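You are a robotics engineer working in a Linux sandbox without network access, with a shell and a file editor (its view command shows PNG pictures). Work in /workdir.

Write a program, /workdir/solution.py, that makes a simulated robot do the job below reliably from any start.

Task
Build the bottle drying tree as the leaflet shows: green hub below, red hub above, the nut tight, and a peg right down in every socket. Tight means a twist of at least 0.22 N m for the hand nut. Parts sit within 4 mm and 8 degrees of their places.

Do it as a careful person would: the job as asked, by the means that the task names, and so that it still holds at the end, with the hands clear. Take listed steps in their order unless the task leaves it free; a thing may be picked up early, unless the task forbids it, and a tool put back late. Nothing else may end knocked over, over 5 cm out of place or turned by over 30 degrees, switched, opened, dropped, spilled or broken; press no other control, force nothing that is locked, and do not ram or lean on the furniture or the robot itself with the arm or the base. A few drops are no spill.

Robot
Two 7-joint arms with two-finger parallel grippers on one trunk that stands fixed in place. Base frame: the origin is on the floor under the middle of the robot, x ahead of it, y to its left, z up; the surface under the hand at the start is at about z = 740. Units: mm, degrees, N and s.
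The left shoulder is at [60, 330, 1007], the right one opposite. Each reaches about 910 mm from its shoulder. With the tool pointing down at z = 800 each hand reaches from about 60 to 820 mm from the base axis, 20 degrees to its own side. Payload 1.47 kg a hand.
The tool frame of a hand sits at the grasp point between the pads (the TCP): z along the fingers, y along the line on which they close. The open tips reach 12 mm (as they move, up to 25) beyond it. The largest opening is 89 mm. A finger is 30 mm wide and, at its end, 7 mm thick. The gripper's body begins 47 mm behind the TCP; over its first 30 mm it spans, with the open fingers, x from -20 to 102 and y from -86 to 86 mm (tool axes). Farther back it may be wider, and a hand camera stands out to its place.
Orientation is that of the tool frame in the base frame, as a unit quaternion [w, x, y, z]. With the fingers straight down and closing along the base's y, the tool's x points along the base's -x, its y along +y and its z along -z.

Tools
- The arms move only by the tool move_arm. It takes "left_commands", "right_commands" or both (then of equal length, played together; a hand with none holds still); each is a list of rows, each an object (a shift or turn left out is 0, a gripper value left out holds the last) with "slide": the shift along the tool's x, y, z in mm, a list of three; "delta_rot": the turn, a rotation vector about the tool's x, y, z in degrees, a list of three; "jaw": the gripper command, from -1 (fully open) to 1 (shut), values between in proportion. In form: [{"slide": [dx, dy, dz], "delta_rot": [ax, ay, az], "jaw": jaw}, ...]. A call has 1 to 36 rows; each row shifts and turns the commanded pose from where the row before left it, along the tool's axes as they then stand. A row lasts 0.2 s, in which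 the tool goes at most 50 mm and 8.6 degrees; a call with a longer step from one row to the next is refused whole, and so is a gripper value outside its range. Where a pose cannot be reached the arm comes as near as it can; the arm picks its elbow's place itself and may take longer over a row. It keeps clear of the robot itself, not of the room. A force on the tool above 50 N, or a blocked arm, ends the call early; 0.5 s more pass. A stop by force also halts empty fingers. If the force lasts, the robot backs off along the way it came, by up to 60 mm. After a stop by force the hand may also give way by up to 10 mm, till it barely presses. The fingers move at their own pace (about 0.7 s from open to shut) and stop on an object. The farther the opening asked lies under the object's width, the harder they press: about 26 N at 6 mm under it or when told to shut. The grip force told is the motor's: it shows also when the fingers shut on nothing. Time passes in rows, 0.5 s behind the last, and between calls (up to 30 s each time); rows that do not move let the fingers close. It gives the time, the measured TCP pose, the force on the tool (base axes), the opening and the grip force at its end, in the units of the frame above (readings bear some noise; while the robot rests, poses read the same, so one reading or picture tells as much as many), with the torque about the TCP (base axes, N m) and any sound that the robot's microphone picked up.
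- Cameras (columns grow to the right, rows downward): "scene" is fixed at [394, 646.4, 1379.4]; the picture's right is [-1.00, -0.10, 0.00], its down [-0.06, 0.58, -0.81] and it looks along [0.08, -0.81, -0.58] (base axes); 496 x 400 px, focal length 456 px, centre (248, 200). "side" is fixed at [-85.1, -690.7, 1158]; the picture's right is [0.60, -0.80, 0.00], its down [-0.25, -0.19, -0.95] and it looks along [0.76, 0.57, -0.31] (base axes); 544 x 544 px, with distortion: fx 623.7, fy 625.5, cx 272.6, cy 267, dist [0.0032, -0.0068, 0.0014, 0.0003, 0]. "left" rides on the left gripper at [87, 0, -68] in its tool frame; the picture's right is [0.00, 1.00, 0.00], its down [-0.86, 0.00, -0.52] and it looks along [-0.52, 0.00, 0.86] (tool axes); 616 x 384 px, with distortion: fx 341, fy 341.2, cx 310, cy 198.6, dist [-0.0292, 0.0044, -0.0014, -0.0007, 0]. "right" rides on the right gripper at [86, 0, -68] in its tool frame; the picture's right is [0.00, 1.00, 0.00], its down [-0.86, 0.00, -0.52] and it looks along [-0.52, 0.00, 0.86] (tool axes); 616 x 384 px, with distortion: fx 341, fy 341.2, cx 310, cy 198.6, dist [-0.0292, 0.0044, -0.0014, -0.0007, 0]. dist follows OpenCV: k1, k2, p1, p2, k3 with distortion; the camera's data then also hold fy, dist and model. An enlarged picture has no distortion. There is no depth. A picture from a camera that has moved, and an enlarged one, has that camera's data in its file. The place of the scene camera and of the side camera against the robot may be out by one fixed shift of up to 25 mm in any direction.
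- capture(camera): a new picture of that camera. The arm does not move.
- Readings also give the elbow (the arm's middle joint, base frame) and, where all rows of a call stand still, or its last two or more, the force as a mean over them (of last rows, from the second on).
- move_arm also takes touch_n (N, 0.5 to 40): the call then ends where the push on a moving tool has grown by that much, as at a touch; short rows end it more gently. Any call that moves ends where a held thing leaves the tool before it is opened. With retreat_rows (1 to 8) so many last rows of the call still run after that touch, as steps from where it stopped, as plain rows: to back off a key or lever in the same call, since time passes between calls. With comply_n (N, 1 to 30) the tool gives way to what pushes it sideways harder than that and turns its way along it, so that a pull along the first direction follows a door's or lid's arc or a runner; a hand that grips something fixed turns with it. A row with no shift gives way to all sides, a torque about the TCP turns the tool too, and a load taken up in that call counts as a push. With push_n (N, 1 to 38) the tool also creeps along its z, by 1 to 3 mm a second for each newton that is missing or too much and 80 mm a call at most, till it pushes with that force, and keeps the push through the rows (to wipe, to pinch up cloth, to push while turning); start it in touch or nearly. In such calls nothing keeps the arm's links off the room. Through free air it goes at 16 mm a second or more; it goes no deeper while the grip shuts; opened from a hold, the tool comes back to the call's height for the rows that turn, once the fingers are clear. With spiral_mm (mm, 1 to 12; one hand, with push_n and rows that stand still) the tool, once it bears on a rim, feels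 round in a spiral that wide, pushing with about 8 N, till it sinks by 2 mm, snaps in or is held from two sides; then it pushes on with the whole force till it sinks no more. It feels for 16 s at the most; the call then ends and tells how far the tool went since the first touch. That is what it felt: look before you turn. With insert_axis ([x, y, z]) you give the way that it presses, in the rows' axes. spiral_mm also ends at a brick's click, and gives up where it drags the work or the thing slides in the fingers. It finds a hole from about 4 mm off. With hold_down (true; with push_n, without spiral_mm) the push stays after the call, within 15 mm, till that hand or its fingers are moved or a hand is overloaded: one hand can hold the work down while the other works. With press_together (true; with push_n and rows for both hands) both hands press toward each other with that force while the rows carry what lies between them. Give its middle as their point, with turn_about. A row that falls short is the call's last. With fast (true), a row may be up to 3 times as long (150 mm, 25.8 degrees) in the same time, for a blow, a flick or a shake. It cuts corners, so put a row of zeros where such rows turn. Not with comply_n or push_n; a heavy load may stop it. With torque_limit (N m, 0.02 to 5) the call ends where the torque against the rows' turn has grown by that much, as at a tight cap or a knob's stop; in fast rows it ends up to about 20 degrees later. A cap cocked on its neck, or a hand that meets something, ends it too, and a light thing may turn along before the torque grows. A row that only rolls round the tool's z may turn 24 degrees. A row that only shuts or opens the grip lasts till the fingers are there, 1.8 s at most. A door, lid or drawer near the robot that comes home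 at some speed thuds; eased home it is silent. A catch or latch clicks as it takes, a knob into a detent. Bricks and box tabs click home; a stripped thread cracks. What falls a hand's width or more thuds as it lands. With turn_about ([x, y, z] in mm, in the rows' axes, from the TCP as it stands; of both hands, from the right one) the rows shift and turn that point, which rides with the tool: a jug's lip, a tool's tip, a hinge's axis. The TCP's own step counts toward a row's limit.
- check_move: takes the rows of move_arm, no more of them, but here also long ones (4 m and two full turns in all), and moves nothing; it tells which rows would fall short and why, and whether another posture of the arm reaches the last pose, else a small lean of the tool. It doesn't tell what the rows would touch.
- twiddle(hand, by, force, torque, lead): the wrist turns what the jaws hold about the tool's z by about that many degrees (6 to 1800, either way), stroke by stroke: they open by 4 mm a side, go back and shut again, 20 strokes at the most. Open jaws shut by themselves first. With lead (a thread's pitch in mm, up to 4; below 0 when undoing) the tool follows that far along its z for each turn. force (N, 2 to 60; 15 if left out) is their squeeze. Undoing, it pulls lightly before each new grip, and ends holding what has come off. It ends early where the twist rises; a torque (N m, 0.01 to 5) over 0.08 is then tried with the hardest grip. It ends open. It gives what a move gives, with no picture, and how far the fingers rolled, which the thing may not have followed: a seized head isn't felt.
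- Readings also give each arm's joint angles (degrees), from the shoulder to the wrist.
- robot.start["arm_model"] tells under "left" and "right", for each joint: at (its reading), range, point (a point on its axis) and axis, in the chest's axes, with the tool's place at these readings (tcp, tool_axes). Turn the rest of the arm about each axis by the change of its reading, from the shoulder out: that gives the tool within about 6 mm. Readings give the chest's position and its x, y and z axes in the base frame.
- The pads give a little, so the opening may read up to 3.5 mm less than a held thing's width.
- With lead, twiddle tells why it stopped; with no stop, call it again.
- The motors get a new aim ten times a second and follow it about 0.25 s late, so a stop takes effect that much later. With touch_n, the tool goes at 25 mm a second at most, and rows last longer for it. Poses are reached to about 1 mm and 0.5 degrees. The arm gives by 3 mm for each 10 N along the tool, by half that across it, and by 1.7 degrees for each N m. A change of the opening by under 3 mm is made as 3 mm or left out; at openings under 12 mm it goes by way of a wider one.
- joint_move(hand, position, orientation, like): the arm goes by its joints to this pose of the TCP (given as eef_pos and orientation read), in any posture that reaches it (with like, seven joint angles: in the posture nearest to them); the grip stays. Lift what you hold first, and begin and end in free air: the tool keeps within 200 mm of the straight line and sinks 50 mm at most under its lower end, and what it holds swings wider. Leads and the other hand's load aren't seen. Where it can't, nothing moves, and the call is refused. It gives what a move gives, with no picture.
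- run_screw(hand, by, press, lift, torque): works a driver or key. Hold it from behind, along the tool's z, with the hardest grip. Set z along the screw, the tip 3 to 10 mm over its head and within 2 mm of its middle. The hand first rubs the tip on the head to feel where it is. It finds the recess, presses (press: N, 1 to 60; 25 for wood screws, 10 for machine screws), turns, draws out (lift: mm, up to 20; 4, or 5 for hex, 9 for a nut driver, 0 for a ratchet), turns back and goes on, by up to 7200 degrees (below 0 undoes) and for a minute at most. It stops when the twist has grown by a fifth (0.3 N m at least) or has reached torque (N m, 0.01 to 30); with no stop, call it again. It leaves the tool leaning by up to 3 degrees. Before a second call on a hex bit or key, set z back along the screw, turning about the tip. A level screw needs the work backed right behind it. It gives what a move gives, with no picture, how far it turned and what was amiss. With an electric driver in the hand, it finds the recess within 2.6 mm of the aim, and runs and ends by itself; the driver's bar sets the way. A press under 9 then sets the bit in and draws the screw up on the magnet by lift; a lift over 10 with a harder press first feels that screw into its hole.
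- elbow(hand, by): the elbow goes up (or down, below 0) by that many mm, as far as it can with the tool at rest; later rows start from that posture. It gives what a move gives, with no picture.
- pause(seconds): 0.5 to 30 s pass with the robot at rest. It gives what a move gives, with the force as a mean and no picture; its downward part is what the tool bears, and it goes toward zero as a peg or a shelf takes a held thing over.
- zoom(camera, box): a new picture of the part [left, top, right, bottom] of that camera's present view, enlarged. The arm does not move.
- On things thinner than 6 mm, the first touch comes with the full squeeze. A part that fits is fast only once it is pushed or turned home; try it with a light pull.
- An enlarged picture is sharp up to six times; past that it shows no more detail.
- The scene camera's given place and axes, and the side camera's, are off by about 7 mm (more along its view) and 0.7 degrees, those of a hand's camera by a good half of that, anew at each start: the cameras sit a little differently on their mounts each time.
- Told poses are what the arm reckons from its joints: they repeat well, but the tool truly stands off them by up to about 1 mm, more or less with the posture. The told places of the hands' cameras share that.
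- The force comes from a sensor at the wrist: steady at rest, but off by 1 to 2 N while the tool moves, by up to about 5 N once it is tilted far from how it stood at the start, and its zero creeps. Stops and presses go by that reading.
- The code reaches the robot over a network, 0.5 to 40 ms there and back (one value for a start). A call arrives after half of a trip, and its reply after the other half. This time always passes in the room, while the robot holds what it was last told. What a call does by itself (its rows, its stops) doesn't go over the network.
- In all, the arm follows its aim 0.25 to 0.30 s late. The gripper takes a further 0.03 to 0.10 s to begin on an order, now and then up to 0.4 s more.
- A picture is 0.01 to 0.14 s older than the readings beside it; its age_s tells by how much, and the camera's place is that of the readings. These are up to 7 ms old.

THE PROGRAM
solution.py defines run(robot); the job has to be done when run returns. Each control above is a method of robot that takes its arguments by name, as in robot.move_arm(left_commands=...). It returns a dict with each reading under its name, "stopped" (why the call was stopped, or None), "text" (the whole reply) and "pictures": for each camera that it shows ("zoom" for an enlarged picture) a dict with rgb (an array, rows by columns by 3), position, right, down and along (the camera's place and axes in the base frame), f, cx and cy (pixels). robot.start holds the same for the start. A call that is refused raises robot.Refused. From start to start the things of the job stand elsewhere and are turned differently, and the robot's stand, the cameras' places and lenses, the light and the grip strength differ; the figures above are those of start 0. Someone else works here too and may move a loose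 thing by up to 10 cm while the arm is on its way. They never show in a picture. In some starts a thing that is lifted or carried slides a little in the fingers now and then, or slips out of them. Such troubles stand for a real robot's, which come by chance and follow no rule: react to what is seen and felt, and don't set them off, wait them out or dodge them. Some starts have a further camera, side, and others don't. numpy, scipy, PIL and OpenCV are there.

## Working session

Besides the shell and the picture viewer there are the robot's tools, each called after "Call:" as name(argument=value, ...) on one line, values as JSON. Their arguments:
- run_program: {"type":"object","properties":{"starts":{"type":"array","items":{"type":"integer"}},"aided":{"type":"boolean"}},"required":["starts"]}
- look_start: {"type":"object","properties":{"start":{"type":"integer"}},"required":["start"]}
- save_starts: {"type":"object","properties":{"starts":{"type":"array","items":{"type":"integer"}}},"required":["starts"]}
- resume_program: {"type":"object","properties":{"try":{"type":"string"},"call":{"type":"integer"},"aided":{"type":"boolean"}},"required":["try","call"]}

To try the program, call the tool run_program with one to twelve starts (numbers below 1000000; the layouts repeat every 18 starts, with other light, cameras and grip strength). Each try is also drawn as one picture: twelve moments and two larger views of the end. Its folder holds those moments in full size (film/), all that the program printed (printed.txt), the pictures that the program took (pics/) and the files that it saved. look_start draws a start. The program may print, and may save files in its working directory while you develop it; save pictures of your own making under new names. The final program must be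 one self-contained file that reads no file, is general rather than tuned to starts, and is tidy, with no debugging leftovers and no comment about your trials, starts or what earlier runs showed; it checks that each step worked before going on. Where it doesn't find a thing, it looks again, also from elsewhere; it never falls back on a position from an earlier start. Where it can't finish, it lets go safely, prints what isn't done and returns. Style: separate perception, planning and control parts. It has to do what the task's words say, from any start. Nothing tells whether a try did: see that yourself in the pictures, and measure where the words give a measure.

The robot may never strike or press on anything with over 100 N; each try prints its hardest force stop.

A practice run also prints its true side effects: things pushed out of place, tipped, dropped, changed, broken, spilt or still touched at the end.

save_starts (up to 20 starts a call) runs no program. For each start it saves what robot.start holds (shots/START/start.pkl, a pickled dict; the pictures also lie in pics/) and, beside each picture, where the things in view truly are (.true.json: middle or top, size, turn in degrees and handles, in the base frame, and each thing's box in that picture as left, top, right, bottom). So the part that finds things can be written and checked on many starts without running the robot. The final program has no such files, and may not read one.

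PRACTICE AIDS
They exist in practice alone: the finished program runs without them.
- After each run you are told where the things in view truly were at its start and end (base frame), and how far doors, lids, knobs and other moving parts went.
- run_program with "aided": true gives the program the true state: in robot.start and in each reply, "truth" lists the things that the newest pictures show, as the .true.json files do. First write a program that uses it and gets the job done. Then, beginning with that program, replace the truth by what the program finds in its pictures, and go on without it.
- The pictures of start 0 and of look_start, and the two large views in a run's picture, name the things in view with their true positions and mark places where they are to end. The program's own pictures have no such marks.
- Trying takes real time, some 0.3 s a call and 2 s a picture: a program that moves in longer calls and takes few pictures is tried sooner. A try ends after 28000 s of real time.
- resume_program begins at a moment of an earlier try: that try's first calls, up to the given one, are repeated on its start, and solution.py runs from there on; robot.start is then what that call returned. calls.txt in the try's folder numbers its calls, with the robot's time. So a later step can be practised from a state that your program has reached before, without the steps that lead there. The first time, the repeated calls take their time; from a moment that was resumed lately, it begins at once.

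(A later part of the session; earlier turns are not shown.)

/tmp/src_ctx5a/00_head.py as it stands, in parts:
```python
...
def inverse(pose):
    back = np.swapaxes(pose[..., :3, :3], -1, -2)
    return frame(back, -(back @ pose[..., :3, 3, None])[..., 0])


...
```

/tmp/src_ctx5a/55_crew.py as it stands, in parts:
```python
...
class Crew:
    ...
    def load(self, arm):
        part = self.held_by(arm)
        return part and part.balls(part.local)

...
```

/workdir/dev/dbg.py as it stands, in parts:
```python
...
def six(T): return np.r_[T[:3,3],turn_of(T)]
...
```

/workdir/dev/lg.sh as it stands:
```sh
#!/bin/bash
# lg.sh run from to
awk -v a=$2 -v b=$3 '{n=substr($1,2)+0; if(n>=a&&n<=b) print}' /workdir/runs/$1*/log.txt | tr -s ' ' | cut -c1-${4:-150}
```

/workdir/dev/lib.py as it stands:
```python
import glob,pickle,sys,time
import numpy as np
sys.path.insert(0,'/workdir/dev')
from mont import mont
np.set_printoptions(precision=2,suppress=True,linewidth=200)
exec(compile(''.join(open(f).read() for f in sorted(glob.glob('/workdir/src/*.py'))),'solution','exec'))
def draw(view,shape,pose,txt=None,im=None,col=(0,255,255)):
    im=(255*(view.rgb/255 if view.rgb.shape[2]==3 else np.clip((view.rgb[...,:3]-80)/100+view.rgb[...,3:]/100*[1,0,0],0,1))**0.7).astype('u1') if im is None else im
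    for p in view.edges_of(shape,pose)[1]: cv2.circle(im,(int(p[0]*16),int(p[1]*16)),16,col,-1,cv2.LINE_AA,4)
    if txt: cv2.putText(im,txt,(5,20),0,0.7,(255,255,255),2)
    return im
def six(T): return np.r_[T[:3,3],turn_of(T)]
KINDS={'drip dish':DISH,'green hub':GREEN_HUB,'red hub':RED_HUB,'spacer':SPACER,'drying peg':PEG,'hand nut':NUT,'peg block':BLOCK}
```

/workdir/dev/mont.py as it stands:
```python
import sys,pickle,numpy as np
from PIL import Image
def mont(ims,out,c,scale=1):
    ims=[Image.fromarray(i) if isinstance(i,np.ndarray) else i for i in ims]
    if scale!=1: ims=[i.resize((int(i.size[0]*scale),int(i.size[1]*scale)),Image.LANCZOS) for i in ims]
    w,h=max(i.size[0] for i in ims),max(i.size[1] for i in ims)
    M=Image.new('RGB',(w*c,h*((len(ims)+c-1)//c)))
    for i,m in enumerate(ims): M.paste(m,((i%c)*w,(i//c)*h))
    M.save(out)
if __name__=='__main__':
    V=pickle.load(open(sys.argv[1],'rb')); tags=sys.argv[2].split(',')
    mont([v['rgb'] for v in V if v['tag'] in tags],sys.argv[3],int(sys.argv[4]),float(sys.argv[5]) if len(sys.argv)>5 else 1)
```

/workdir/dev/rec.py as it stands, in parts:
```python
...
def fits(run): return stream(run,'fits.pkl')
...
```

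```bash
cd /workdir; dev/lg.sh 020_start43 840 1300 170; awk '{n=substr($1,2)+0; if((n>=880&&n<=914)||(n>=1060&&n<=1094)||(n>1150&&n<1178)) print}' runs/020_start43/feed.txt | tr -s ' '
```

```text
[842] fit 88 peg sup 0.98 at [ 550.62 -445.55 745.03] yaw 52.7 op 29.5 d [ 0.02 0.91 0.03 0.04 0.34 -0. ]
[845] fit 89 peg sup 0.95 at [ 550.75 -445.82 745.04] yaw 52.7 op 29.5 d [-0.13 -0.27 0.01 -0.13 -0.07 -0. ]
[848] fit 90 peg sup 0.94 at [ 550.74 -445.89 745.05] yaw 52.7 op 29.5 d [-0.07 -0.03 0.02 0.07 0.13 -0. ]
[850] > plug_in right peg[ 551. -447. 805.] peg[394. 6. 788.]
[854] > take_bearings right peg[415. -17. 822.] green hub[381. 20. 774.]
[862] fit 91 peg sup 0.97 at [-25.78 -0.01 104.59] yaw -180.0 op 11.3 d [ 0.14 -0.06 0.05 -0.4 0.21 -0. ]
[862] fit 92 peg sup 0.97 at [-25.72 -0.02 104.43] yaw -180.0 op 11.3 d [ 0.14 0.06 0.23 -0.46 0.22 -0. ]
[862] fit 93 green hub sup 0.63 at [381.21 19.83 774.27] yaw 177.6 op 11.3 d [-0.32 0.22 0.31 0. 0. 0.04]
[874] feed to 21.0 -> 21.0 F [-0.62 -0.79 0.68] off [ 0.76 0.39 21.02 0.07 -0.47 0.36] op 11.3
[899] stop: move_arm touch
[911] stop: move_arm touch
[913] feed to -6.0 -> -8.1 F [-0.87 -1.9 -3.2 ] off [ 1.89 0.3 -8.09 -0.77 -0.75 0.23] op 11.3
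[914] SETBACK the peg met no bottom, so it is not in the socket
[917] > survey 
[922] fit 94 dish sup 0.71 at [381.29 18.63 740.11] yaw -4.4 op 88.8 d [-21.56 -42.24 0.11 0. -0.01 -0. ]
[923] fit 95 block sup 0.96 at [567.78 233.77 739.96] yaw -79.0 op 88.8 d [-4.12 -1.47 -0.04 0.02 -0.01 0.12]
[925] fit 96 block sup 0.81 at [ 510.45 -423.2 739.95] yaw -87.5 op 11.3 d [ 1.23 21.91 -0.05 0.01 0. -0.24]
[925] > inspect_tree 
[930] fit 97 red hub sup 0.96 at [380.27 20.19 873.8 ] yaw 85.6 op 88.8 d [ 1.11 1.17 -0.17 0.01 -0. 0.22]
[930] > inspect green hub[380. 20. 774.]
[938] fit 98 green hub sup 0.91 at [380.46 20.52 774.21] yaw 177.8 op 88.8 d [-0.6 -1.05 0.19 0. 0.01 0. ]
[944] > plug_in right peg[ 346. -400. 1025.] peg[394. 6. 789.]
[947] > take_bearings right peg[415. -16. 822.] green hub[380. 21. 774.]
[955] fit 99 peg sup 0.79 at [-24.99 -0.1 103.78] yaw -180.0 op 11.3 d [ 0.05 -0.28 0.98 0.48 0.08 -0. ]
[955] fit 100 peg sup 0.83 at [-22.97 -0.04 100.24] yaw -180.0 op 11.3 d [-0.05 1.54 4.94 0.02 -0.01 -0. ]
[955] fit 101 green hub sup 0.75 at [381.35 19.39 774.76] yaw 177.4 op 11.3 d [-0.93 1.1 0.56 -0. 0. -0.41]
[967] feed to 21.0 -> 20.0 F [ 0.12 0.23 -0.13] off [-0.49 -0.59 20. -0.23 0.15 0.21] op 11.3
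[992] feed to -6.0 -> -5.5 F [-0.21 -0.38 10.18] off [-0.22 -0.26 -5.46 -0.42 0.12 0.21] op 11.3
[993] > let_go right peg[392. 7. 785.]
[996] > height_in peg[394. 5. 789.] peg[394. 5. 789.]
[999] fit 102 peg sup 0.98 at [395.53 4.07 790.47] yaw 65.4 op 28.8 d [ 0.05 -0.18 1.92 -0.42 -0.19 0. ]
[999] < height_in 1.92
[999] > inspect_tree 
[1004] fit 103 red hub sup 0.93 at [380.92 20.34 874.4 ] yaw 85.6 op 28.8 d [ 0.19 0.88 -0.32 -0.01 -0. -0.05]
[1004] > inspect green hub[381. 20. 774.]
[1016] fit 104 green hub sup 0.92 at [380.95 20.02 773.86] yaw 177.7 op 28.8 d [-0.43 -0.38 -0.16 0.01 0.01 0.33]
[1023] > pick errand(0.83 left peg[524. 251. 745.] tilt -15 to peg[395. 33. 788.]) 60.00
[1028] fit 105 peg sup 0.93 at [523.46 250.68 745. ] yaw -39.0 op 28.8 d [-0.22 -0.2 0. -0.1 -0.76 -0. ]
[1031] fit 106 peg sup 0.96 at [523.34 250.76 745.01] yaw -39.0 op 28.8 d [-0.13 -0.01 0. -0. 0.11 -0. ]
[1034] fit 107 peg sup 0.98 at [523.46 251.01 745.05] yaw -39.0 op 28.8 d [-0.06 0.27 0.04 0.03 0.47 -0. ]
[1036] > plug_in left peg[524. 251. 805.] peg[395. 33. 788.]
[1040] > take_bearings left peg[418. 54. 822.] green hub[381. 20. 774.]
[1048] fit 108 peg sup 0.95 at [ 27.52 -0.01 104.74] yaw 179.7 op 11.3 d [-0.21 0.37 0.08 0.46 0.22 -0. ]
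[1048] fit 109 peg sup 0.95 at [ 27.61 -0.01 104.68] yaw 179.7 op 11.3 d [-0.21 0.46 0.12 0.48 0.22 0. ]
[1048] fit 110 green hub sup 0.90 at [380.34 20.14 773.67] yaw 177.7 op 11.3 d [ 0.61 -0.1 -0.19 0.01 0.01 0.07]
[1060] feed to 21.0 -> 21.2 F [-0.33 0.36 0.83] off [ 0.32 -0.81 21.24 0.13 0.07 0.15] op 11.3
[1091] stop: move_arm touch
[1093] feed to -6.0 -> -12.7 F [-1.43 5.56 -8.59] off [ -1.3 -0.67 -12.69 1.01 0.42 0.08] op 11.3
[1094] SETBACK the peg met no bottom, so it is not in the socket
[1097] > survey 
[1102] fit 111 dish sup 0.73 at [381.11 18.31 740.11] yaw -4.2 op 11.3 d [-20.78 -43.32 0.11 0. -0.01 -0. ]
[1103] fit 112 block sup 0.96 at [567.65 233.47 739.97] yaw -79.0 op 11.3 d [-6.08 -2.65 -0.03 0.02 -0.01 -0.01]
[1105] fit 113 block sup 0.87 at [ 510.37 -423.06 739.98] yaw -87.3 op 88.3 d [-1.04 -2.18 -0.02 0.02 0. 0.25]
[1105] > inspect_tree 
[1110] fit 114 red hub sup 0.93 at [381.14 19.66 873.77] yaw 85.2 op 88.3 d [ 0.99 0.1 -0.2 -0. 0. -0.33]
[1110] > inspect green hub[381. 19. 774.]
[1118] fit 115 green hub sup 0.87 at [380.97 19.7 774.12] yaw 177.3 op 88.3 d [-0.22 -0.75 0.1 0. 0. -0.07]
[1124] > plug_in left peg[ 292. 400. 1026.] peg[395. 33. 789.]
[1127] > take_bearings left peg[418. 53. 822.] green hub[381. 20. 774.]
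[1135] fit 116 peg sup 0.60 at [ 27.38 -0.19 105.15] yaw 179.7 op 11.3 d [-0.09 0.03 -0.35 -0.16 0.05 -0. ]
[1135] fit 117 peg sup 0.77 at [ 17.48 -0.1 105.22] yaw 179.7 op 11.3 d [-0.08 4.27 1.35 -8.18 0.01 -0. ]
[1135] fit 118 green hub sup 0.86 at [380.44 20.21 774.23] yaw 177.7 op 11.3 d [ 0.55 -0.48 0.1 0.01 0. 0.33]
[1147] feed to 21.0 -> 19.9 F [-0.08 0.28 0.36] off [ 0.74 0.03 19.87 0.06 -0.14 -0.17] op 11.3
[1174] stop: move_arm touch
[1176] feed to -6.0 -> -6.6 F [-0.02 -0.19 -0.47] off [ 3.22 -0.55 -6.6 0.5 -0.74 0.22] op 11.3
[1177] SETBACK the peg met no bottom, so it is not in the socket
[1180] > survey 
[1185] fit 119 dish sup 0.72 at [381.33 18.61 740.11] yaw -4.5 op 11.3 d [-22.46 -44.1 0.11 0. -0.01 -0. ]
[1186] fit 120 block sup 0.95 at [567.92 233.87 739.98] yaw -79.0 op 11.3 d [-6.54 -2.89 -0.02 0.02 -0.01 0.03]
[1188] fit 121 block sup 0.91 at [ 510.45 -422.49 740.02] yaw -87.3 op 88.3 d [-0.44 -1.54 0.02 0.02 0. 0. ]
[1188] > inspect_tree 
[1193] fit 122 red hub sup 0.95 at [380.78 19.7 873.77] yaw 85.3 op 88.3 d [ 0.69 0.67 -0.2 -0. 0. 0.1 ]
[1193] > inspect green hub[380. 19. 774.]
[1201] fit 123 green hub sup 0.88 at [380.74 19.61 773.92] yaw 177.4 op 88.3 d [-0.36 -0.61 -0.1 0. 0. -0.34]
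[1201] > put_by left
[1207] > set_down left peg[ 302. 400. 1025.] peg[524. 251. 745.]
[1210] > take_bearings left peg[524. 250. 788.] block[568. 234. 740.]
[1218] fit 124 peg sup 0.50 at [ 17.32 -0.39 105.35] yaw 179.7 op 11.3 d [-0.11 0.1 -0.11 -0.17 0.11 -0. ]
[1218] fit 125 peg sup 0.50 at [ 0.99 0.41 113.14] yaw 179.8 op 11.3 d [ -0.31 8.1 -8.97 -15.31 -0.49 0. ]
[1218] SETBACK the peg is not in the fingers as it was gripped
[1221] > survey 
[1226] fit 126 dish sup 0.70 at [381.3 18.38 740.14] yaw -4.4 op 11.3 d [-20.28 -42.51 0.14 -0. -0.01 -0. ]
[1227] fit 127 block sup 0.95 at [568.43 233.2 740.07] yaw -79.1 op 11.3 d [-6.32 -2.77 0.07 0.03 -0.01 -0.14]
[1229] fit 128 block sup 0.91 at [ 510.62 -423.06 740. ] yaw -87.3 op 88.3 d [-1. -1.34 0. 0.02 0. 0.01]
[1229] > inspect_tree 
[1234] fit 129 red hub sup 0.93 at [380.76 19.57 873.79] yaw 85.3 op 88.3 d [ 0.78 0.66 -0.19 -0. 0.01 0.02]
[1234] > inspect green hub[380. 19. 774.]
[1242] fit 130 green hub sup 0.89 at [380.86 19.67 773.9 ] yaw 177.5 op 88.3 d [-0.5 -0.82 -0.12 -0. 0.01 0.01]
[1248] > plug_in left peg[ 303. 400. 1025.] peg[395. 33. 788.]
[1251] > take_bearings left peg[418. 54. 822.] green hub[381. 20. 774.]
[1259] fit 131 peg sup 0.48 at [ 17.74 -0.05 104.7 ] yaw 179.7 op 11.3 d [ 0.01 0.04 0.48 0.17 -0.03 -0. ]
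[1259] fit 132 peg sup 0.51 at [ 18.28 -0.12 103.04] yaw 179.7 op 11.3 d [ 0.06 2.42 2.04 -0.79 0.05 -0. ]
[1259] SETBACK the peg is not in the fingers as it was gripped
[1261] > leave 
[1262] > put_by left
[1265] > set_down left peg[ 303. 399. 1025.] peg[524. 250. 745.]
[1268] > take_bearings left peg[524. 250. 788.] block[568. 233. 740.]
[1276] fit 133 peg sup 0.49 at [ 17.65 -0.52 104.99] yaw 179.7 op 11.3 d [-0.05 0.07 0.2 0.07 0.21 0. ]
[1276] fit 134 peg sup 0.59 at [ 6.91 0.33 101.32] yaw 179.7 op 11.3 d [-0.2 1.39 4.68 -6.71 -0.37 0. ]
[1276] SETBACK the peg is not in the fingers as it was gripped
[1281] real time 2188 {'pause': 795, 'capture': 13, 'joint_move': 371, 'zoom': 94, 'move_arm': 581, 'twiddle': 218} cpu 93.300308818 02:42:27
[880] peg at [ 1.4 -0.1 21. ] F [-0.3 2. 8.9]
[882] peg at [ 1.7 -0.4 18.2] F [0.6 0.5 9.4]
[884] peg at [ 1.4 -0. 15.6] F [ 1.4 -0.1 9.4]
[886] peg at [ 1.6 0.4 12.2] F [0.5 0.5 9.5]
[888] peg at [1.4 0.3 9.4] F [ 1.4 -0.3 9.2]
[890] peg at [1.4 0.3 6.2] F [0.7 0.8 9.4]
[892] peg at [1.4 0.4 3. ] F [0.7 0.9 9.5]
[894] peg at [ 1.6 -0.2 0.6] F [0.1 0.4 9.7]
[896] peg at [ 1.6 -0.2 0.3] F [-1.4 2.1 14.2]
[898] peg at [ 1.7 -0.3 0.5] F [-1.6 3.1 18.7]
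[900] peg at [ 2.2 -0.1 -0.7] F [ 1. 1. -0.2]
[902] peg at [ 2.5 0.1 -0.6] F [0.9 1.4 4.5]
[904] peg at [ 2.3 -0.1 -0.7] F [0.3 1. 7.3]
[906] peg at [ 2.3 -0.4 -0.6] F [-0.7 0.8 12.2]
[908] peg at [ 2.5 -0.5 -0.7] F [-1.1 1.6 16.4]
[910] peg at [ 2.9 -0.7 -0.8] F [-1.3 1.1 19.1]
[912] peg at [ 1.9 0.2 -8.1] F [-0.8 -1. -2.7]
[913] peg at [ 1.9 0.3 -8.1] F [-0.9 -1.9 -3.2]
[1060] peg at [ 0.3 -0.8 21.2] F [-0.3 0.4 0.8]
[1062] peg at [ 0.3 -0.8 21.2] F [ 0. -0. 0.]
[1064] peg at [ 0.9 -0.7 21.2] F [-1.1 -0.6 3.6]
[1066] peg at [ 1.7 -0.4 21. ] F [-0.7 -0.3 7.5]
[1068] peg at [ 1.4 -0.4 18.5] F [ 1.3 -0.3 7.1]
[1070] peg at [ 1.5 -0.7 15.6] F [0.1 0. 7.4]
[1072] peg at [ 1.4 -0.6 12.7] F [ 0.9 -0.2 7.5]
[1074] peg at [ 1.3 -0.5 9. ] F [-0.1 0.2 7.5]
[1076] peg at [ 1.1 -0.5 6.5] F [ 0.5 -0. 7. ]
[1078] peg at [ 1.2 -0.5 3.8] F [0.6 0.2 7. ]
[1080] peg at [ 1.2 -0.3 1. ] F [ 0.4 -0.4 8. ]
[1082] peg at [ 1.4 -0.4 1. ] F [-1.4 -0.1 12.5]
[1084] peg at [ 1.8 -0.1 0.9] F [-1.5 -0.7 15.9]
[1086] peg at [ 2.5 -0.2 0.9] F [-0.5 0.9 18.8]
[1088] peg at [ 3.1 -0.3 -0.3] F [ 0.2 1.1 19.8]
[1090] peg at [ 3.2 -0.3 -3.4] F [-0.3 1. 20. ]
[1092] peg at [ -1. -0.5 -12.8] F [-0.8 5.5 -9. ]
[1093] peg at [ -1.3 -0.7 -12.7] F [-1.4 5.6 -8.6]
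[1151] peg at [ 0.2 0.4 17.2] F [-0.1 -0.2 -0.3]
[1153] peg at [ 0.5 -0.2 13.9] F [ 0.2 -0. -0.3]
[1155] peg at [ 1.3 0. 13.7] F [0.5 0.4 2.9]
[1157] peg at [ 1.8 0.1 13.7] F [ 0.6 -1. 6.3]
[1159] peg at [ 2.6 0.9 13.5] F [ 1. -2.8 10.2]
[1161] peg at [ 3. 1.1 13.4] F [ 1.4 -1.8 13.1]
[1163] peg at [ 3.4 0.9 13.4] F [ 2.3 -0.5 16.9]
[1165] peg at [ 4. 0.6 13. ] F [ 2.6 0. 18.9]
[1167] peg at [1.6 0.5 3.7] F [ 1.9 0.8 11.3]
[1169] peg at [4.1 0.5 3.4] F [ 1.2 0.3 14. ]
[1171] peg at [6.2 0.3 2.8] F [ 2.5 -0.3 17.1]
[1173] peg at [6.8 0.2 2.1] F [ 4.3 0. 19.9]
[1175] peg at [ 3.2 -0.6 -6.5] F [-0. -0.2 -0.5]
[1176] peg at [ 3.2 -0.6 -6.6] F [-0. -0.2 -0.5]
```

```bash
cd /workdir; cat dev/show.py dev/rec.py dev/t8.py; python3 dev/show.py 020_start43 117,125,132
```

```text
import sys,glob
sys.path.insert(0,'/workdir/dev')
from mont import mont
from PIL import Image
d=glob.glob('/workdir/runs/'+sys.argv[1]+'*')[0]
F=[f for n in sys.argv[2].split(',') for f in sorted(glob.glob(d+'/fit/%03d_*'%int(n)))]
mont([Image.open(f) for f in F],'/tmp/m.png',min(len(F),3),float(sys.argv[3]) if len(sys.argv)>3 else 0.8)
from layouts import *
from PIL import Image
KN={k.name:k for k in (GREEN_HUB,RED_HUB,SPACER,NUT,PEG,BLOCK,DISH,POST,LEAFLET)}
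def stream(run,name):
    d=glob.glob('/workdir/runs/'+run+'*')[0]; out=[]
    with open(d+'/'+name,'rb') as f:
        while True:
            try: out.append(dict(pickle.load(f),dir=d))
            except EOFError: return out
def fits(run): return stream(run,'fits.pkl')
def views_of(r):
    F=[f for _,f in sorted((int(os.path.basename(f).split('_')[0]),f) for f in glob.glob(r['dir']+'/pics/*zoom*.png'))]; V=[]
    for d in r['views']:
        f=F[d['zoom']-1]; j=json.load(open(f[:-4]+'.json')); j['rgb']=np.array(Image.open(f).convert('RGB'))
        v=View(j,d['pose'],[(KN[n].shape if n else fingers_shape(d['opening']),p) for n,p in d['blockers']])
        if d['wood']: v.bring_out_wood()
        V.append(v)
    return V
from rec import *
name=sys.argv[1]; out={}
for run in sys.argv[2:]:
    for r in fits(run):
        if r['name']!=name or r['how']!='fit': continue
        g=Guess(r['guess'],r['span'],r['pivot']); p,s=locate(views_of(r),KN[name].shape,g)
        out.setdefault(tuple(r['span']),[]).append((run,r['n'],r['sup'],s,*six(inverse(r['guess']@r['pivot'])@p@r['pivot'])))
for k,v in out.items():
    a=np.array([x[2:] for x in v]); print(np.array(k),len(v),'old',np.percentile(a[:,0],[0,10,50]),'new',np.percentile(a[:,1],[0,10,50]),'\n   median d',np.median(a[:,2:],0),'sd',a[:,2:].std(0))
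    print('   low:',[(x[0][-2:],x[1],round(float(x[3]),2)) for x in v if x[3]<0.72])
```

View /tmp/m.png

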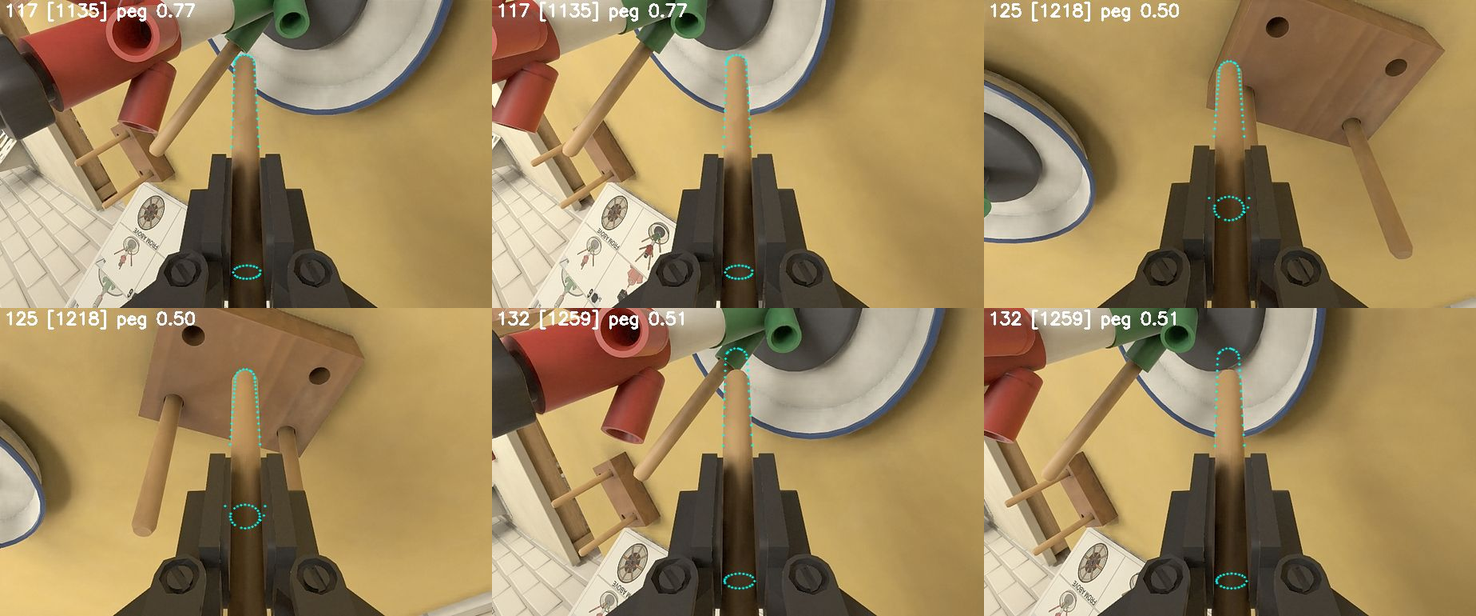

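```bash
cd /workdir/dev; cat layouts.py | head -40; cat > /tmp/q1.py <<'E'
import sys; sys.path.insert(0,'/workdir/dev')
from rec import *
for d in sorted(glob.glob('/workdir/runs/01[5-9]*')+glob.glob('/workdir/runs/02*')):
    run=os.path.basename(d)
    try: F=[]; f=open(d+'/fits.pkl','rb')
    except: continue
    while True:
        try: F.append(pickle.load(f))
        except EOFError: break
    n=0
    for a,b in zip(F,F[1:]):
        if b.get('span') is not None and np.ndim(b['span']) and b['span'][1]==12 and b['span'][3]==20:
            n+=1
            dd=six(inverse(b['guess']@b['pivot'])@b['pose']@b['pivot'])
            if a['sup']<0.8 or abs(dd[1:4]).max()>1.5: print(run,b['n'],b['name'],'%.2f %.2f'%(a['sup'],b['sup']),dd.round(1))
    print(run,n)
E
OMP_NUM_THREADS=1 python3 /tmp/q1.py
```

```text
from lib import *
import json,os
LEAF={2:(955,-107,-83),4:(883,-327,-83.5),8:(829,104,-90),9:(958,-253,-72),13:(886,-398,-101),14:(868,-75,-68),15:(927,-87,-89)}
def layout(s):
    T={}
    for f in glob.glob(f'/workdir/shots/{s}/pics/*.true.json'):
        d=json.load(open(f)); d=d if isinstance(d,list) else d.get('things',d)
        for t in d: T[(t['name'],tuple(t['centre']))]=t
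    if os.path.exists(f'/workdir/data/survey_{s}.pkl'):
        for d in pickle.load(open(f'/workdir/data/survey_{s}.pkl','rb')):
            for t in d['truth']: T[(t['name'],tuple(t['centre']))]=t
    things=[Thing(KINDS[n],upright(*c[:2],740,t['yaw'])) for (n,c),t in T.items() if n in KINDS and n not in('drying peg','peg block')]
    for side in(1,-1):
        P=[t for (n,c),t in T.items() if n=='drying peg' and c[1]*side>0]
        b=Thing(BLOCK,upright(*np.mean([t['centre'][:2] for t in P],0),740,P[0]['yaw'])); things.append(b)
        things+=[Thing(PEG,h,b) for h in BLOCK_HOLES]
    l=next(((*c[:2],t['yaw']) for (n,c),t in T.items() if n=='leaflet'),LEAF.get(s,(900,-300,-90)))
    things.append(Thing(LEAFLET,upright(l[0],l[1],740,l[2]+90)@shift([-96,0,0])))
    st=pickle.load(open(f'/workdir/shots/{s}/start.pkl','rb'))
    chest=frame(np.transpose(st['chest axes']),st['chest position'])
    return things,{a:Kinematics(st['arm_model'][a],chest) for a in('left','right')}
015_start20 55 nut 0.75 0.90 [-0.2 -0.4  0.3  2.3  0.2 -0.1]
015_start20 85 peg 0.76 0.87 [-0.3  1.3  0.9 -0.3  0.  -0. ]
015_start20 100 peg 0.82 0.78 [ 0.4 -1.  -0.5 -2.9  0.1 -0. ]
015_start20 101 peg 0.78 0.85 [-0.4  1.1 -0.1  0.7  0.2  0. ]
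015_start20 107 peg 0.91 0.89 [ 0.3  0.   0.3  2.1 -0.1 -0. ]
015_start20 117 peg 0.90 0.83 [ 0.1  1.  -0.1  1.8  0.1  0. ]
015_start20 119 peg 0.87 0.84 [ 0.  -1.1 -0.9 -2.4 -0.1  0. ]
015_start20 123 peg 0.78 0.92 [ 0.1  0.9 -0.5  0.1  0.   0. ]
015_start20 127 peg 0.91 0.85 [ 0.2  1.5 -1.7 -1.6 -0.   0. ]
015_start20 128 peg 0.85 0.84 [-0.2 -1.1 -2.7 -0.2  0.  -0. ]
015_start20 43
015_start21 46 green hub 0.94 0.42 [  0.3   4.7  -7.1  11.5  -0.1 -20.6]
015_start21 4
015_start22 56 nut 0.88 0.86 [ 0.   0.2  0.9  2.  -0.2  0.1]
015_start22 68 peg 0.90 0.91 [ 0.1  0.2  1.6 -0.2 -0.1  0. ]
015_start22 92 peg 0.79 0.74 [ 0.4  0.1 -0.3  0.7  0.   0. ]
015_start22 93 peg 0.74 0.85 [-0.1 -0.6  0.1  0.1  0.   0. ]
015_start22 103 peg 0.74 0.95 [ 0.1 -0.4  0.3  0.   0.   0. ]
015_start22 35
015_start23 56 nut 0.93 0.88 [ 0.1  0.1  0.3  1.7  0.1 -0.1]
015_start23 18
015_start24 66 peg 0.84 0.83 [-0.3  1.8  5.  -5.8 -0.1  0. ]
015_start24 67 peg 0.83 0.76 [-0.6  0.1 -5.3  5.6  0.   0. ]
015_start24 74 peg 0.91 0.92 [-0.3  0.7  1.9 -0.2 -0.1  0. ]
015_start24 111 peg 0.78 0.71 [ 0.3 -0.2  1.3  1.2 -0.2 -0. ]
015_start24 36
015_start25 63 peg 0.80 0.88 [ 0.5 -2.1  0.8  1.3  0.   0. ]
015_start25 64 peg 0.88 0.93 [ 0.2  1.7  0.9 -0.6  0.1 -0. ]
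015_start25 74 peg 0.71 0.89 [-0.   0.1  0.  -0.1 -0.   0. ]
015_start25 79 peg 0.86 0.88 [-0.2 -5.3  1.6  3.6 -0.3 -0. ]
015_start25 87 peg 0.85 0.94 [0.  0.6 4.4 1.1 0.4 0. ]
015_start25 94 peg 0.99 0.76 [ 0.  -1.9 -0.5  0.7  0.1  0. ]
015_start25 96 peg 0.79 0.82 [-0.1 -1.7 -0.6  1.3 -0.1 -0. ]
015_start25 97 peg 0.82 0.85 [ 0.  -1.8 -0.6 -1.  -0.1  0. ]
015_start25 102 peg 0.93 0.98 [ 0.3  3.8  1.2 -1.8 -0.1  0. ]
015_start25 103 peg 0.98 0.99 [ 0.   1.6  0.5 -0.7  0.  -0. ]
015_start25 104 peg 0.99 0.85 [-0.3 -3.9 -0.1 -3.2  0.3 -0. ]
015_start25 106 peg 0.86 0.92 [-0.2  2.3  2.  -6.   0.1 -0. ]
015_start25 107 peg 0.92 0.87 [ 0.3  3.6  1.4  0.2 -0.8 -0. ]
015_start25 108 peg 0.87 0.94 [ 0.  -0.7 -2.   5.7  0.3  0. ]
015_start25 109 peg 0.94 0.86 [-0.1 -1.3 -0.2  2.5  0.4  0. ]
015_start25 111 peg 0.82 0.84 [ 0.1 -1.6 -0.8  0.8 -0.  -0. ]
015_start25 112 peg 0.84 0.60 [ 0.1 -2.2 -0.8  4.3  0.2  0. ]
015_start25 36
015_start26 64 peg 0.91 0.95 [-0.7  0.8  2.  -0.3 -0.1  0. ]
015_start26 77 peg 0.89 0.93 [ 0.4  0.9  1.7 -0.5 -0.   0. ]
015_start26 90 peg 0.87 0.95 [-0.8  0.5  1.7 -0.1 -0.3  0. ]
015_start26 27
015_start27 29
015_start30 65 peg 0.86 0.86 [-0.2  0.7  1.6 -0.2 -0.   0. ]
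015_start30 73 peg 0.70 0.82 [ 0.1 -1.6 -0.4  1.1 -0.1 -0. ]
015_start30 74 peg 0.82 0.82 [-0.  -1.4 -2.2 -1.3 -0.1  0. ]
015_start30 113 peg 0.85 0.85 [ 0.5 -3.1 -0.6  0.8 -0.2 -0. ]
015_start30 114 peg 0.85 0.67 [-0.4  1.8  0.7 -0.9  0.  -0. ]
015_start30 36
016_start0 0
016_start1 0
016_start10 0
016_start12 0
016_start2 0
016_start4 0
016_start5 0
016_start7 0
016_start8 0
016_start9 0
017_start39 61 peg 0.80 0.80 [-0.5  1.   1.8 -0.1 -0.   0. ]
017_start39 69 peg 0.77 0.79 [-0.4  0.8  1.   0.3  0.   0. ]
017_start39 104 peg 0.73 0.76 [-0.3 -3.4  4.8  3.5  0.   0. ]
017_start39 111 peg 0.76 0.80 [ 0.2 -1.8 -2.   0.9 -0.1 -0. ]
017_start39 12
017_start40 61 nut 0.79 0.82 [-0.3  0.3  0.2  0.7 -0.1 -0.2]
017_start40 68 peg 0.84 0.83 [ 0.3  0.8  1.9 -0.3  0.2 -0. ]
017_start40 82 peg 0.85 0.89 [ 0.2 -2.9 -1.   0.6 -0.4 -0. ]
017_start40 103 peg 0.88 0.91 [-0.8 -0.3 -1.8 -0.8  0.2 -0. ]
017_start40 117 peg 0.78 0.85 [-0.1 -1.6  0.6  1.1  0.2  0. ]
017_start40 124 peg 0.75 0.77 [ 0.3  0.7  1.1 -0.3 -0.2  0. ]
017_start40 13
017_start43 53 nut 0.89 0.88 [0.4 0.1 0.2 1.6 0.3 0.5]
017_start43 73 peg 0.85 0.91 [-0.5 -2.1 -0.7  0.9 -0.1 -0. ]
017_start43 158 peg 0.76 0.87 [-0.  -6.1  7.8  5.4  0.   0. ]
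017_start43 9
017_start44 53 nut 0.75 0.84 [-0.3  0.2  0.5  1.5  0.1  0.3]
017_start44 102 peg 0.73 0.77 [ 0.1 -2.2 -0.5  0.7 -0.3 -0. ]
017_start44 109 peg 0.76 0.74 [-0.   1.   1.2 -0.4  0.1 -0. ]
017_start44 12
017_start45 74 peg 0.80 0.82 [-0.5  1.3  0.  -0.8 -0.1  0. ]
017_start45 80 peg 0.75 0.82 [-0.   1.  -0.3 -2.1 -0.   0. ]
017_start45 99 peg 0.91 0.94 [ 0.5 -2.4 -0.9  1.3  0.1  0. ]
017_start45 9
017_start52 46 red hub 0.30 0.95 [ -0.   -0.  -14.5  -0.2  -0.1   0. ]
017_start52 53 nut 0.77 0.82 [0.4 0.3 0.4 0.9 0.3 9.1]
017_start52 4
018_start43 2
019_start52 2
020_start21 48 red hub 0.88 0.94 [ 0.7  1.1 -1.4 -2.3  0.  -1.3]
020_start21 115 peg 0.96 0.97 [ 1.1 -0.5  2.   0.3  0.5  0. ]
020_start21 15
020_start36 12
020_start37 12
020_start38 56 nut 0.85 0.86 [-0.9  0.3  0.2  2.1  0.1 -0.2]
020_start38 88 peg 0.96 0.97 [-0.6 -1.6 -0.2  0.7  0.3  0. ]
020_start38 13
020_start41 72 nut 0.80 0.84 [-0.1  0.2  0.5  1.5  0.1 -0. ]
020_start41 13
020_start43 100 peg 0.79 0.83 [-0.1  1.5  4.9  0.  -0.  -0. ]
020_start43 117 peg 0.60 0.77 [-0.1  4.3  1.3 -8.2  0.  -0. ]
020_start43 125 peg 0.50 0.50 [ -0.3   8.1  -9.  -15.3  -0.5   0. ]
020_start43 132 peg 0.48 0.51 [ 0.1  2.4  2.  -0.8  0.  -0. ]
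020_start43 134 peg 0.49 0.59 [-0.2  1.4  4.7 -6.7 -0.4  0. ]
020_start43 13
020_start45 63 red hub 0.90 0.98 [-0.3  0.  -0.4 -3.  -0.   3.7]
020_start45 94 peg 0.73 0.77 [ 0.4  1.2  0.1 -2.8  0.3 -0. ]
020_start45 121 peg 0.86 0.97 [ 0.1  0.7 -0.9  2.6  0.2  0. ]
020_start45 129 peg 0.85 0.96 [ 0.3  1.1 -1.1  4.2 -0.7 -0. ]
020_start45 137 peg 0.80 0.96 [ 0.6  1.9 -1.2  4.  -1.4 -0. ]
020_start45 161 peg 0.75 0.95 [ 0.1  0.5 -0.1 -3.  -0.1  0. ]
020_start45 16
020_start52 32 green hub 0.92 0.98 [ 0.2  1.7 -0.3 -2.   0.1  5.7]
020_start52 118 peg 0.96 0.94 [0.  1.7 0.5 0.2 0.3 0. ]
020_start52 144 peg 0.58 0.92 [-0.1 -0.   6.3 -2.3  0.  -0. ]
020_start52 13
```

```bash
cd /workdir; cat > /tmp/q2.py <<'E'
import glob,re,numpy as np
import matplotlib; matplotlib.use('Agg')
E
python3 -c "import matplotlib" 2>&1; for r in runs/020_*; do echo $r; grep -E "twiddle|twist_felt|tighten" $r/log.txt | awk '/twist_felt/{printf "%s ",$4; next}{print ""; print}' | tr -s ' ' | cut -c1-260 | grep -v '^$'; done
```

```text
Traceback (most recent call last):
  File "<string>", line 1, in <module>
    import matplotlib
ModuleNotFoundError: No module named 'matplotlib'
runs/020_start21
[365] twiddle 970.0 6 [599.7, 21.1, 966.7]
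[366] twiddle 900.0 6 [599.7, 21.5, 964.4]
[367] stop: twiddle the twist at the wrist rose to the torque asked for
[367] twiddle 321.0 4 [599.0, 22.1, 963.7]
[367] > tighten right 0.38 10.00
0.02 0.14 0.10 0.08 -0.04 0.00 -0.02 -0.08 0.15 0.26 0.27 0.27 0.29 0.27 0.27 0.30 0.26 0.27 0.25 0.25 0.25 0.25 0.19 0.26 0.21 0.20 0.20 0.16 0.14 0.11 -0.01 0.01 -0.10 -0.07 -0.10 0.20 0.29 0.29 0.29 
[602] < tighten 0.27
[649] stop: twiddle the twist at the wrist rose to the torque asked for
[649] twiddle 0.0 2 [600.2, 21.9, 961.4]
[649] > tighten left 0.38 10.00
-0.01 0.26 0.25 0.22 0.24 0.22 0.21 0.21 0.22 0.17 0.20 0.15 0.11 0.11 0.00 -0.00 -0.07 -0.06 -0.12 0.15 0.27 0.26 0.27 0.31 0.24 0.30 0.27 0.27 0.29 0.25 0.25 0.25 0.22 0.26 0.19 0.21 0.23 0.18 0.15 
[884] < tighten 0.29
[920] stop: twiddle the twist at the wrist rose to the torque asked for
[920] twiddle 0.0 2 [599.8, 21.3, 961.3]
[920] > tighten left 0.38 10.00
-0.01 0.32 0.31 0.33 0.29 0.30 0.29 0.28 0.32 0.28 0.27 0.27 0.28 0.25 0.26 0.24 0.23 0.22 0.22 0.19 0.21 0.16 0.13 0.08 0.03 -0.06 -0.06 -0.15 0.02 0.31 0.33 0.37 0.32 0.32 0.30 0.29 0.27 0.31 0.32 
[1155] < tighten 0.35
[2010] real time 3445 {'pause': 1590, 'capture': 9, 'joint_move': 429, 'zoom': 100, 'move_arm': 937, 'twiddle': 242} cpu 117.784564503 03:03:24
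runs/020_start36
[371] twiddle 1020.0 7 [566.6, -75.8, 967.4]
[372] twiddle 900.0 6 [566.8, -74.7, 965.0]
[373] stop: twiddle the twist at the wrist rose to the torque asked for
[373] twiddle 273.0 4 [566.0, -74.9, 964.7]
[373] > tighten right 0.38 10.00
-0.00 0.27 0.30 0.28 0.31 0.38 0.33 0.30 0.44 0.41 
[434] < tighten 0.38
[1154] real time 1889 {'pause': 573, 'capture': 5, 'joint_move': 300, 'zoom': 81, 'move_arm': 619, 'twiddle': 217} cpu 67.691526603 02:37:26
runs/020_start37
[365] twiddle 960.0 6 [450.1, -20.9, 967.8]
[366] twiddle 900.0 6 [449.9, -20.2, 965.7]
[367] stop: twiddle the twist at the wrist rose to the torque asked for
[367] twiddle 315.0 4 [450.2, -20.3, 964.2]
[367] > tighten right 0.38 10.00
-0.00 0.24 0.31 0.30 0.32 0.34 0.24 0.35 0.29 0.31 0.30 0.29 0.28 0.30 0.29 0.24 0.25 0.27 0.27 0.23 0.26 0.24 0.23 0.23 0.20 0.14 0.20 0.17 0.07 0.15 0.01 -0.03 -0.08 0.14 0.32 0.37 0.43 0.37 
[596] < tighten 0.39
[1312] real time 2151 {'pause': 789, 'capture': 6, 'joint_move': 298, 'zoom': 78, 'move_arm': 673, 'twiddle': 197} cpu 87.103316636 02:41:51
runs/020_start38
[414] twiddle 1170.0 7 [619.3, 51.8, 966.2]
[415] twiddle 900.0 6 [618.8, 52.7, 964.4]
[416] stop: twiddle the twist at the wrist rose to the torque asked for
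[416] twiddle 121.0 3 [618.7, 52.3, 964.0]
[416] > tighten left 0.38 10.00
0.00 -0.03 0.10 0.22 0.24 0.29 0.29 0.29 0.31 0.35 0.30 0.31 0.29 0.36 0.33 0.37 0.37 0.42 
[525] < tighten 0.38
[1231] real time 2113 {'pause': 702, 'capture': 5, 'joint_move': 317, 'zoom': 79, 'move_arm': 710, 'twiddle': 210} cpu 72.721980148 02:40:52
runs/020_start41
[469] twiddle 940.0 6 [578.1, -175.9, 968.2]
[470] twiddle 900.0 6 [578.3, -176.1, 965.9]
[471] stop: twiddle the twist at the wrist rose to the torque asked for
[471] twiddle 332.0 4 [578.2, -175.2, 964.8]
[471] > tighten right 0.38 10.00
0.01 0.26 0.30 0.28 0.25 0.28 0.25 0.26 0.27 0.23 0.24 0.25 0.23 0.23 0.24 0.24 0.25 0.25 0.20 0.20 0.21 0.14 0.16 0.14 0.07 0.03 -0.04 -0.08 0.04 0.26 0.34 0.38 0.39 0.38 0.35 0.34 0.43 0.37 0.34 
[706] < tighten 0.38
[1516] real time 2629 {'pause': 972, 'capture': 11, 'joint_move': 418, 'zoom': 99, 'move_arm': 767, 'twiddle': 219} cpu 114.78491528 02:49:29
runs/020_start43
[387] twiddle 940.0 6 [380.8, 20.1, 965.7]
[388] twiddle 900.0 6 [380.8, 19.9, 963.1]
[389] stop: twiddle the twist at the wrist rose to the torque asked for
[389] twiddle 323.0 4 [380.6, 20.1, 962.6]
[389] > tighten right 0.38 10.00
0.02 0.32 0.32 0.35 0.31 0.33 0.32 0.31 0.31 0.36 0.35 0.31 0.30 0.35 0.35 0.31 0.32 0.34 0.29 0.33 0.28 0.27 0.26 0.27 0.27 0.27 0.23 0.20 0.20 0.17 0.02 -0.01 -0.01 -0.08 0.13 0.43 0.39 0.43 
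[618] < tighten 0.40
[1281] real time 2188 {'pause': 795, 'capture': 13, 'joint_move': 371, 'zoom': 94, 'move_arm': 581, 'twiddle': 218} cpu 93.300308818 02:42:27
runs/020_start45
[481] twiddle 1150.0 7 [639.5, 79.8, 965.9]
[482] twiddle 900.0 6 [639.4, 79.8, 962.7]
[483] stop: twiddle the twist at the wrist rose to the torque asked for
[483] twiddle 143.0 3 [639.8, 80.2, 962.7]
[483] > tighten left 0.38 10.00
-0.00 0.24 0.22 0.26 0.25 0.22 0.25 0.26 0.23 0.23 0.19 0.19 0.20 0.17 0.15 0.13 0.06 0.06 -0.00 -0.03 -0.10 -0.02 0.29 0.36 0.38 0.37 0.40 
[646] < tighten 0.38
[1515] real time 2530 {'pause': 854, 'capture': 13, 'joint_move': 458, 'zoom': 104, 'move_arm': 781, 'twiddle': 192} cpu 103.326683562 02:47:49
runs/020_start52
[381] twiddle 970.0 6 [599.6, -28.6, 967.3]
[382] twiddle 900.0 6 [599.9, -29.0, 964.2]
[383] stop: twiddle the twist at the wrist rose to the torque asked for
[383] twiddle 291.0 4 [599.2, -29.1, 963.6]
[383] > tighten right 0.38 10.00
-0.02 0.04 0.09 0.09 0.00 0.01 -0.07 -0.05 0.05 0.24 0.02 0.17 0.19 0.24 0.27 0.24 0.37 0.31 0.23 0.36 0.32 0.29 0.30 0.27 0.32 0.31 0.28 0.34 0.31 0.33 0.31 0.31 0.35 0.31 0.30 0.29 0.23 0.27 0.32 
[618] < tighten 0.35
[1496] real time 2561 {'pause': 935, 'capture': 12, 'joint_move': 418, 'zoom': 98, 'move_arm': 789, 'twiddle': 199} cpu 87.43916134 02:48:19
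```

```bash
cd /workdir; for r in 020_start21 020_start45; do echo $r; grep twist runs/$r/feed.txt | awk 'NR%4==0' | tr -s ' ' | head -42 | cut -c1-130; done; ls runs/020_start21; head -c 1500 runs/020_start21/*.json 2>/dev/null | head -40
```

```text
020_start21
[372] twist [598.3 21.7 963.3] -17.6 F [ 0.3 0.4 -0.3] M [-0.07 0.04 0.01] 54.5
[380] twist [598.9 21.6 963.1] -20.0 F [-2.7 -3.1 9.2] M [-0.16 0.09 0.11] 38.9
[386] twist [598.6 21.4 962.5] -23.2 F [-1. -1.2 10.2] M [-0.2 0.1 0.05] 38.9
[392] twist [598.5 21.5 961.7] -26.2 F [0.8 0.6 9.7] M [-0.22 0.13 0.02] 38.3
[398] twist [598.6 21.8 960.8] -29.4 F [0.9 0.6 9.5] M [-0.15 0.04 -0.06] 38.0
[404] twist [598.4 21.8 959.8] -32.6 F [0.4 0.2 9.9] M [-0.17 0.09 -0.04] 37.7
[410] twist [598.5 22. 959. ] -35.5 F [0.7 0.3 9.5] M [-0.13 0.12 -0.04] 37.1
[416] twist [598.3 22.1 958.4] -38.5 F [1.2 0.5 8.7] M [-0.14 0.04 -0.05] 36.5
[422] twist [598.5 22. 957.9] -41.0 F [-0.3 0.5 9.7] M [-0.33 0.18 0.11] 35.7
[428] twist [598.4 21.9 957.3] -44.0 F [0.6 0.4 9.8] M [-0.11 0.12 0.21] 36.0
[434] twist [598.4 21.9 957. ] -45.0 F [0.5 0.5 9.6] M [-0.06 -0.09 0.21] 36.5
[440] twist [598.6 22.2 956.9] -46.3 F [0.5 0.3 9.6] M [-0.08 -0.04 0.19] 36.5
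[446] twist [598.6 22.2 956.5] -47.6 F [ 0.6 -0. 9.6] M [-0.16 0.17 0.23] 36.5
[452] twist [598.7 22.1 956.4] -48.7 F [ 0.7 -0.2 9.6] M [-0.09 -0.06 0.22] 36.8
[458] twist [598.8 22. 956.1] -49.8 F [-0.8 -0.4 9.9] M [-0.07 0.06 0.18] 36.8
[464] twist [598.8 22.2 955.6] -51.2 F [ 0.9 -0.2 9.4] M [-0.08 -0.08 0.22] 36.8
[470] twist [598.8 22.2 955.3] -52.3 F [ 0.8 -0.3 9.5] M [-0.14 0.23 0.22] 36.8
[476] twist [599. 22.5 954.8] -53.6 F [ 0.7 -0.1 9.4] M [-0.17 0.25 0.24] 37.1
[482] twist [598.9 22.5 954.4] -54.7 F [-0.9 -0.2 9.6] M [-0.13 0.26 0.2 ] 37.1
[488] twist [598.9 22.5 954.1] -55.8 F [ 0.7 -0.2 9.3] M [-0.18 0.23 0.22] 37.1
[494] twist [598.8 22.5 953.5] -57.2 F [3.2 2.2 8.8] M [-0.02 -0.04 0.21] 37.7
[500] twist [598.9 22.4 953.2] -58.4 F [-0.7 0. 9.8] M [-0.22 0.24 0.22] 37.7
[506] twist [598.9 22.3 952.8] -59.6 F [1.3 0.3 9.5] M [-0.11 0.05 0.17] 37.7
[512] twist [599.1 22.3 952.2] -62.5 F [-0.3 0.2 9.2] M [-0.21 0.3 0.21] 38.0
[518] twist [599.1 22.4 951.9] -63.6 F [1.1 0.4 9.2] M [-0.12 0.16 0.22] 38.0
[524] twist [599.2 22.3 951.4] -64.8 F [-0.6 0.3 9.6] M [-0.09 0.11 0.17] 38.0
[530] twist [599.4 22.3 950.8] -68.2 F [1.2 0. 9.3] M [-0.21 0.21 0.16] 38.3
[536] twist [599.2 22.7 950.1] -71.0 F [1.5 0.4 9.1] M [-0.23 0.21 0.13] 38.3
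[542] twist [599.2 22.7 949.2] -74.3 F [-0.8 -0. 9.9] M [-0.18 0.2 0.1 ] 38.3
[548] twist [599.4 22.6 948.5] -77.2 F [0.4 0.3 9.8] M [-0.16 0.19 0.04] 38.3
[554] twist [599.4 22.7 947.4] -80.5 F [0.6 0.1 9.9] M [-0.21 0.21 -0.05] 38.0
[560] twist [599.4 22.6 946.9] -83.5 F [1. 0.1 9.2] M [-0.03 0. -0.03] 37.7
[566] twist [599.5 22.4 945.9] -86.5 F [0.6 0.1 9.7] M [-0.04 0.07 -0.07] 37.1
[572] twist [599.8 22.7 945.3] -89.5 F [0.7 0.2 9.2] M [ 0.01 0.04 -0.14] 36.5
[578] twist [599.7 22.3 944.5] -92.4 F [0.5 0.1 9.4] M [ 0.01 0. -0.14] 35.7
[584] twist [599.8 22.6 943.8] -95.1 F [0.9 0.2 9. ] M [-0.15 0.17 0.12] 35.7
[590] twist [599.6 22.7 943.5] -97.7 F [2.3 1.6 8.9] M [-0.08 0.03 0.28] 36.0
[596] twist [599.6 22.7 943.2] -99.2 F [-1.6 -0.5 10.5] M [-0.14 0.11 0.24] 36.5
[602] twist [599.9 22.9 942.9] -100.2 F [ 2.2 1.2 10. ] M [-0.09 0.01 0.24] 36.5
[654] twist [600.2 21.9 961.5] 32.1 F [-0.1 -0.1 0. ] M [ 0.02 -0.02 -0.01] 56.3
[662] twist [600.4 22.1 961. ] 29.5 F [-4.6 2.4 9.4] M [0.14 0.14 0.18] 37.7
[668] twist [600.3 22.1 960.7] 28.4 F [-2.7 1.4 10. ] M [0.01 0.05 0.18] 37.7
020_start45
[488] twist [639.8 80.1 962.8] -79.9 F [ 0.2 -0.4 0.4] M [0.06 0.04 0. ] 58.0
[496] twist [639.6 80.1 962.4] -82.8 F [-3.7 1.6 9.3] M [0.18 0.36 0.18] 37.7
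[502] twist [639.5 79.9 961.8] -84.0 F [-1.3 0.8 9.4] M [0.11 0.28 0.15] 37.9
[508] twist [639.4 80.1 961.4] -85.2 F [-1.1 -0.6 9.2] M [0.13 0.28 0.2 ] 37.9
[514] twist [639.5 79.8 960.9] -86.3 F [-1.4 0.3 9.5] M [0.04 0.14 0.2 ] 37.9
[520] twist [639.5 80. 960.5] -87.6 F [ 1.4 -1.5 8.7] M [-0.01 -0.07 0.17] 37.9
[526] twist [639.5 80. 960.1] -88.9 F [-1.3 -0.5 9.5] M [0. 0.05 0.19] 37.9
[532] twist [639.4 80. 959.5] -90.0 F [ 1.2 -0. 9. ] M [0.06 0.32 0.21] 37.9
[538] twist [639.3 80.2 959. ] -91.1 F [ 0.8 -0.1 10.1] M [ 0.09 -0.14 0.15] 38.4
[544] twist [639.4 80.1 958.4] -92.6 F [-1. -0.1 9.2] M [ 0.03 -0.18 0.15] 38.4
[550] twist [639.4 80.3 957.8] -93.3 F [1. 0.3 9.2] M [-0.01 -0.05 0.18] 38.4
[556] twist [639.5 80.5 957. ] -96.9 F [-1.1 -0.6 9.2] M [ 0.03 -0.13 0.09] 38.4
[562] twist [639.6 80.4 956.6] -97.7 F [ 0.9 -0.1 9.4] M [ 0.05 -0.25 0.11] 38.4
[568] twist [639.4 80.6 956.1] -99.0 F [ 0.6 -0.2 9.4] M [0.03 0.07 0.08] 38.4
[574] twist [639.9 80.9 955.2] -102.2 F [1. 0.3 9.2] M [-0.01 0.24 0.15] 38.4
[580] twist [639.6 80.5 954.7] -105.3 F [1.2 0.7 9.6] M [ 0.03 -0.13 0. ] 38.4
[586] twist [639.9 80.6 953.8] -108.4 F [-1.5 0.3 9.9] M [-0.02 0.18 -0.09] 38.4
[592] twist [639.9 81. 953.4] -111.2 F [ 1.3 -0.6 9.3] M [-0.02 -0.11 -0.08] 37.9
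[598] twist [640.2 81.3 952.6] -114.7 F [1.3 0.6 9.4] M [ 0.07 -0.12 -0.11] 37.7
[604] twist [640.2 81. 951.9] -117.6 F [ 1.3 -0.8 8.9] M [ 0.01 -0.13 -0.08] 36.8
[610] twist [640.1 81.2 951.4] -120.4 F [ 1. -0.2 9.9] M [ 0.03 -0.12 -0.15] 36.4
[616] twist [640.6 81.2 950.6] -123.3 F [ 1.7 -0.5 8.9] M [0.15 0.28 0. ] 35.6
[622] twist [640.5 80.9 949.7] -125.9 F [-1. 0.2 9.5] M [-0.17 -0.1 0.11] 36.0
[628] twist [640.4 81.1 949.5] -127.0 F [ 1.5 -0.9 9. ] M [-0.32 0.05 0.31] 36.0
[634] twist [640.7 81.1 948.7] -128.2 F [-1.2 -0.2 9.6] M [0.42 0.33 0.31] 36.0
[640] twist [640.7 80.9 948.1] -129.2 F [ 1.3 -1.4 9.1] M [-0.36 -0.01 0.3 ] 36.0
[646] twist [640.6 81. 947.6] -130.6 F [-1.2 -0.6 9.7] M [-0.2 0.06 0.3 ] 36.0
calls.txt
feed.txt
film
film.png
fit
fits.pkl
log.txt
pics
printed.txt
solution.py
states.pkl
```

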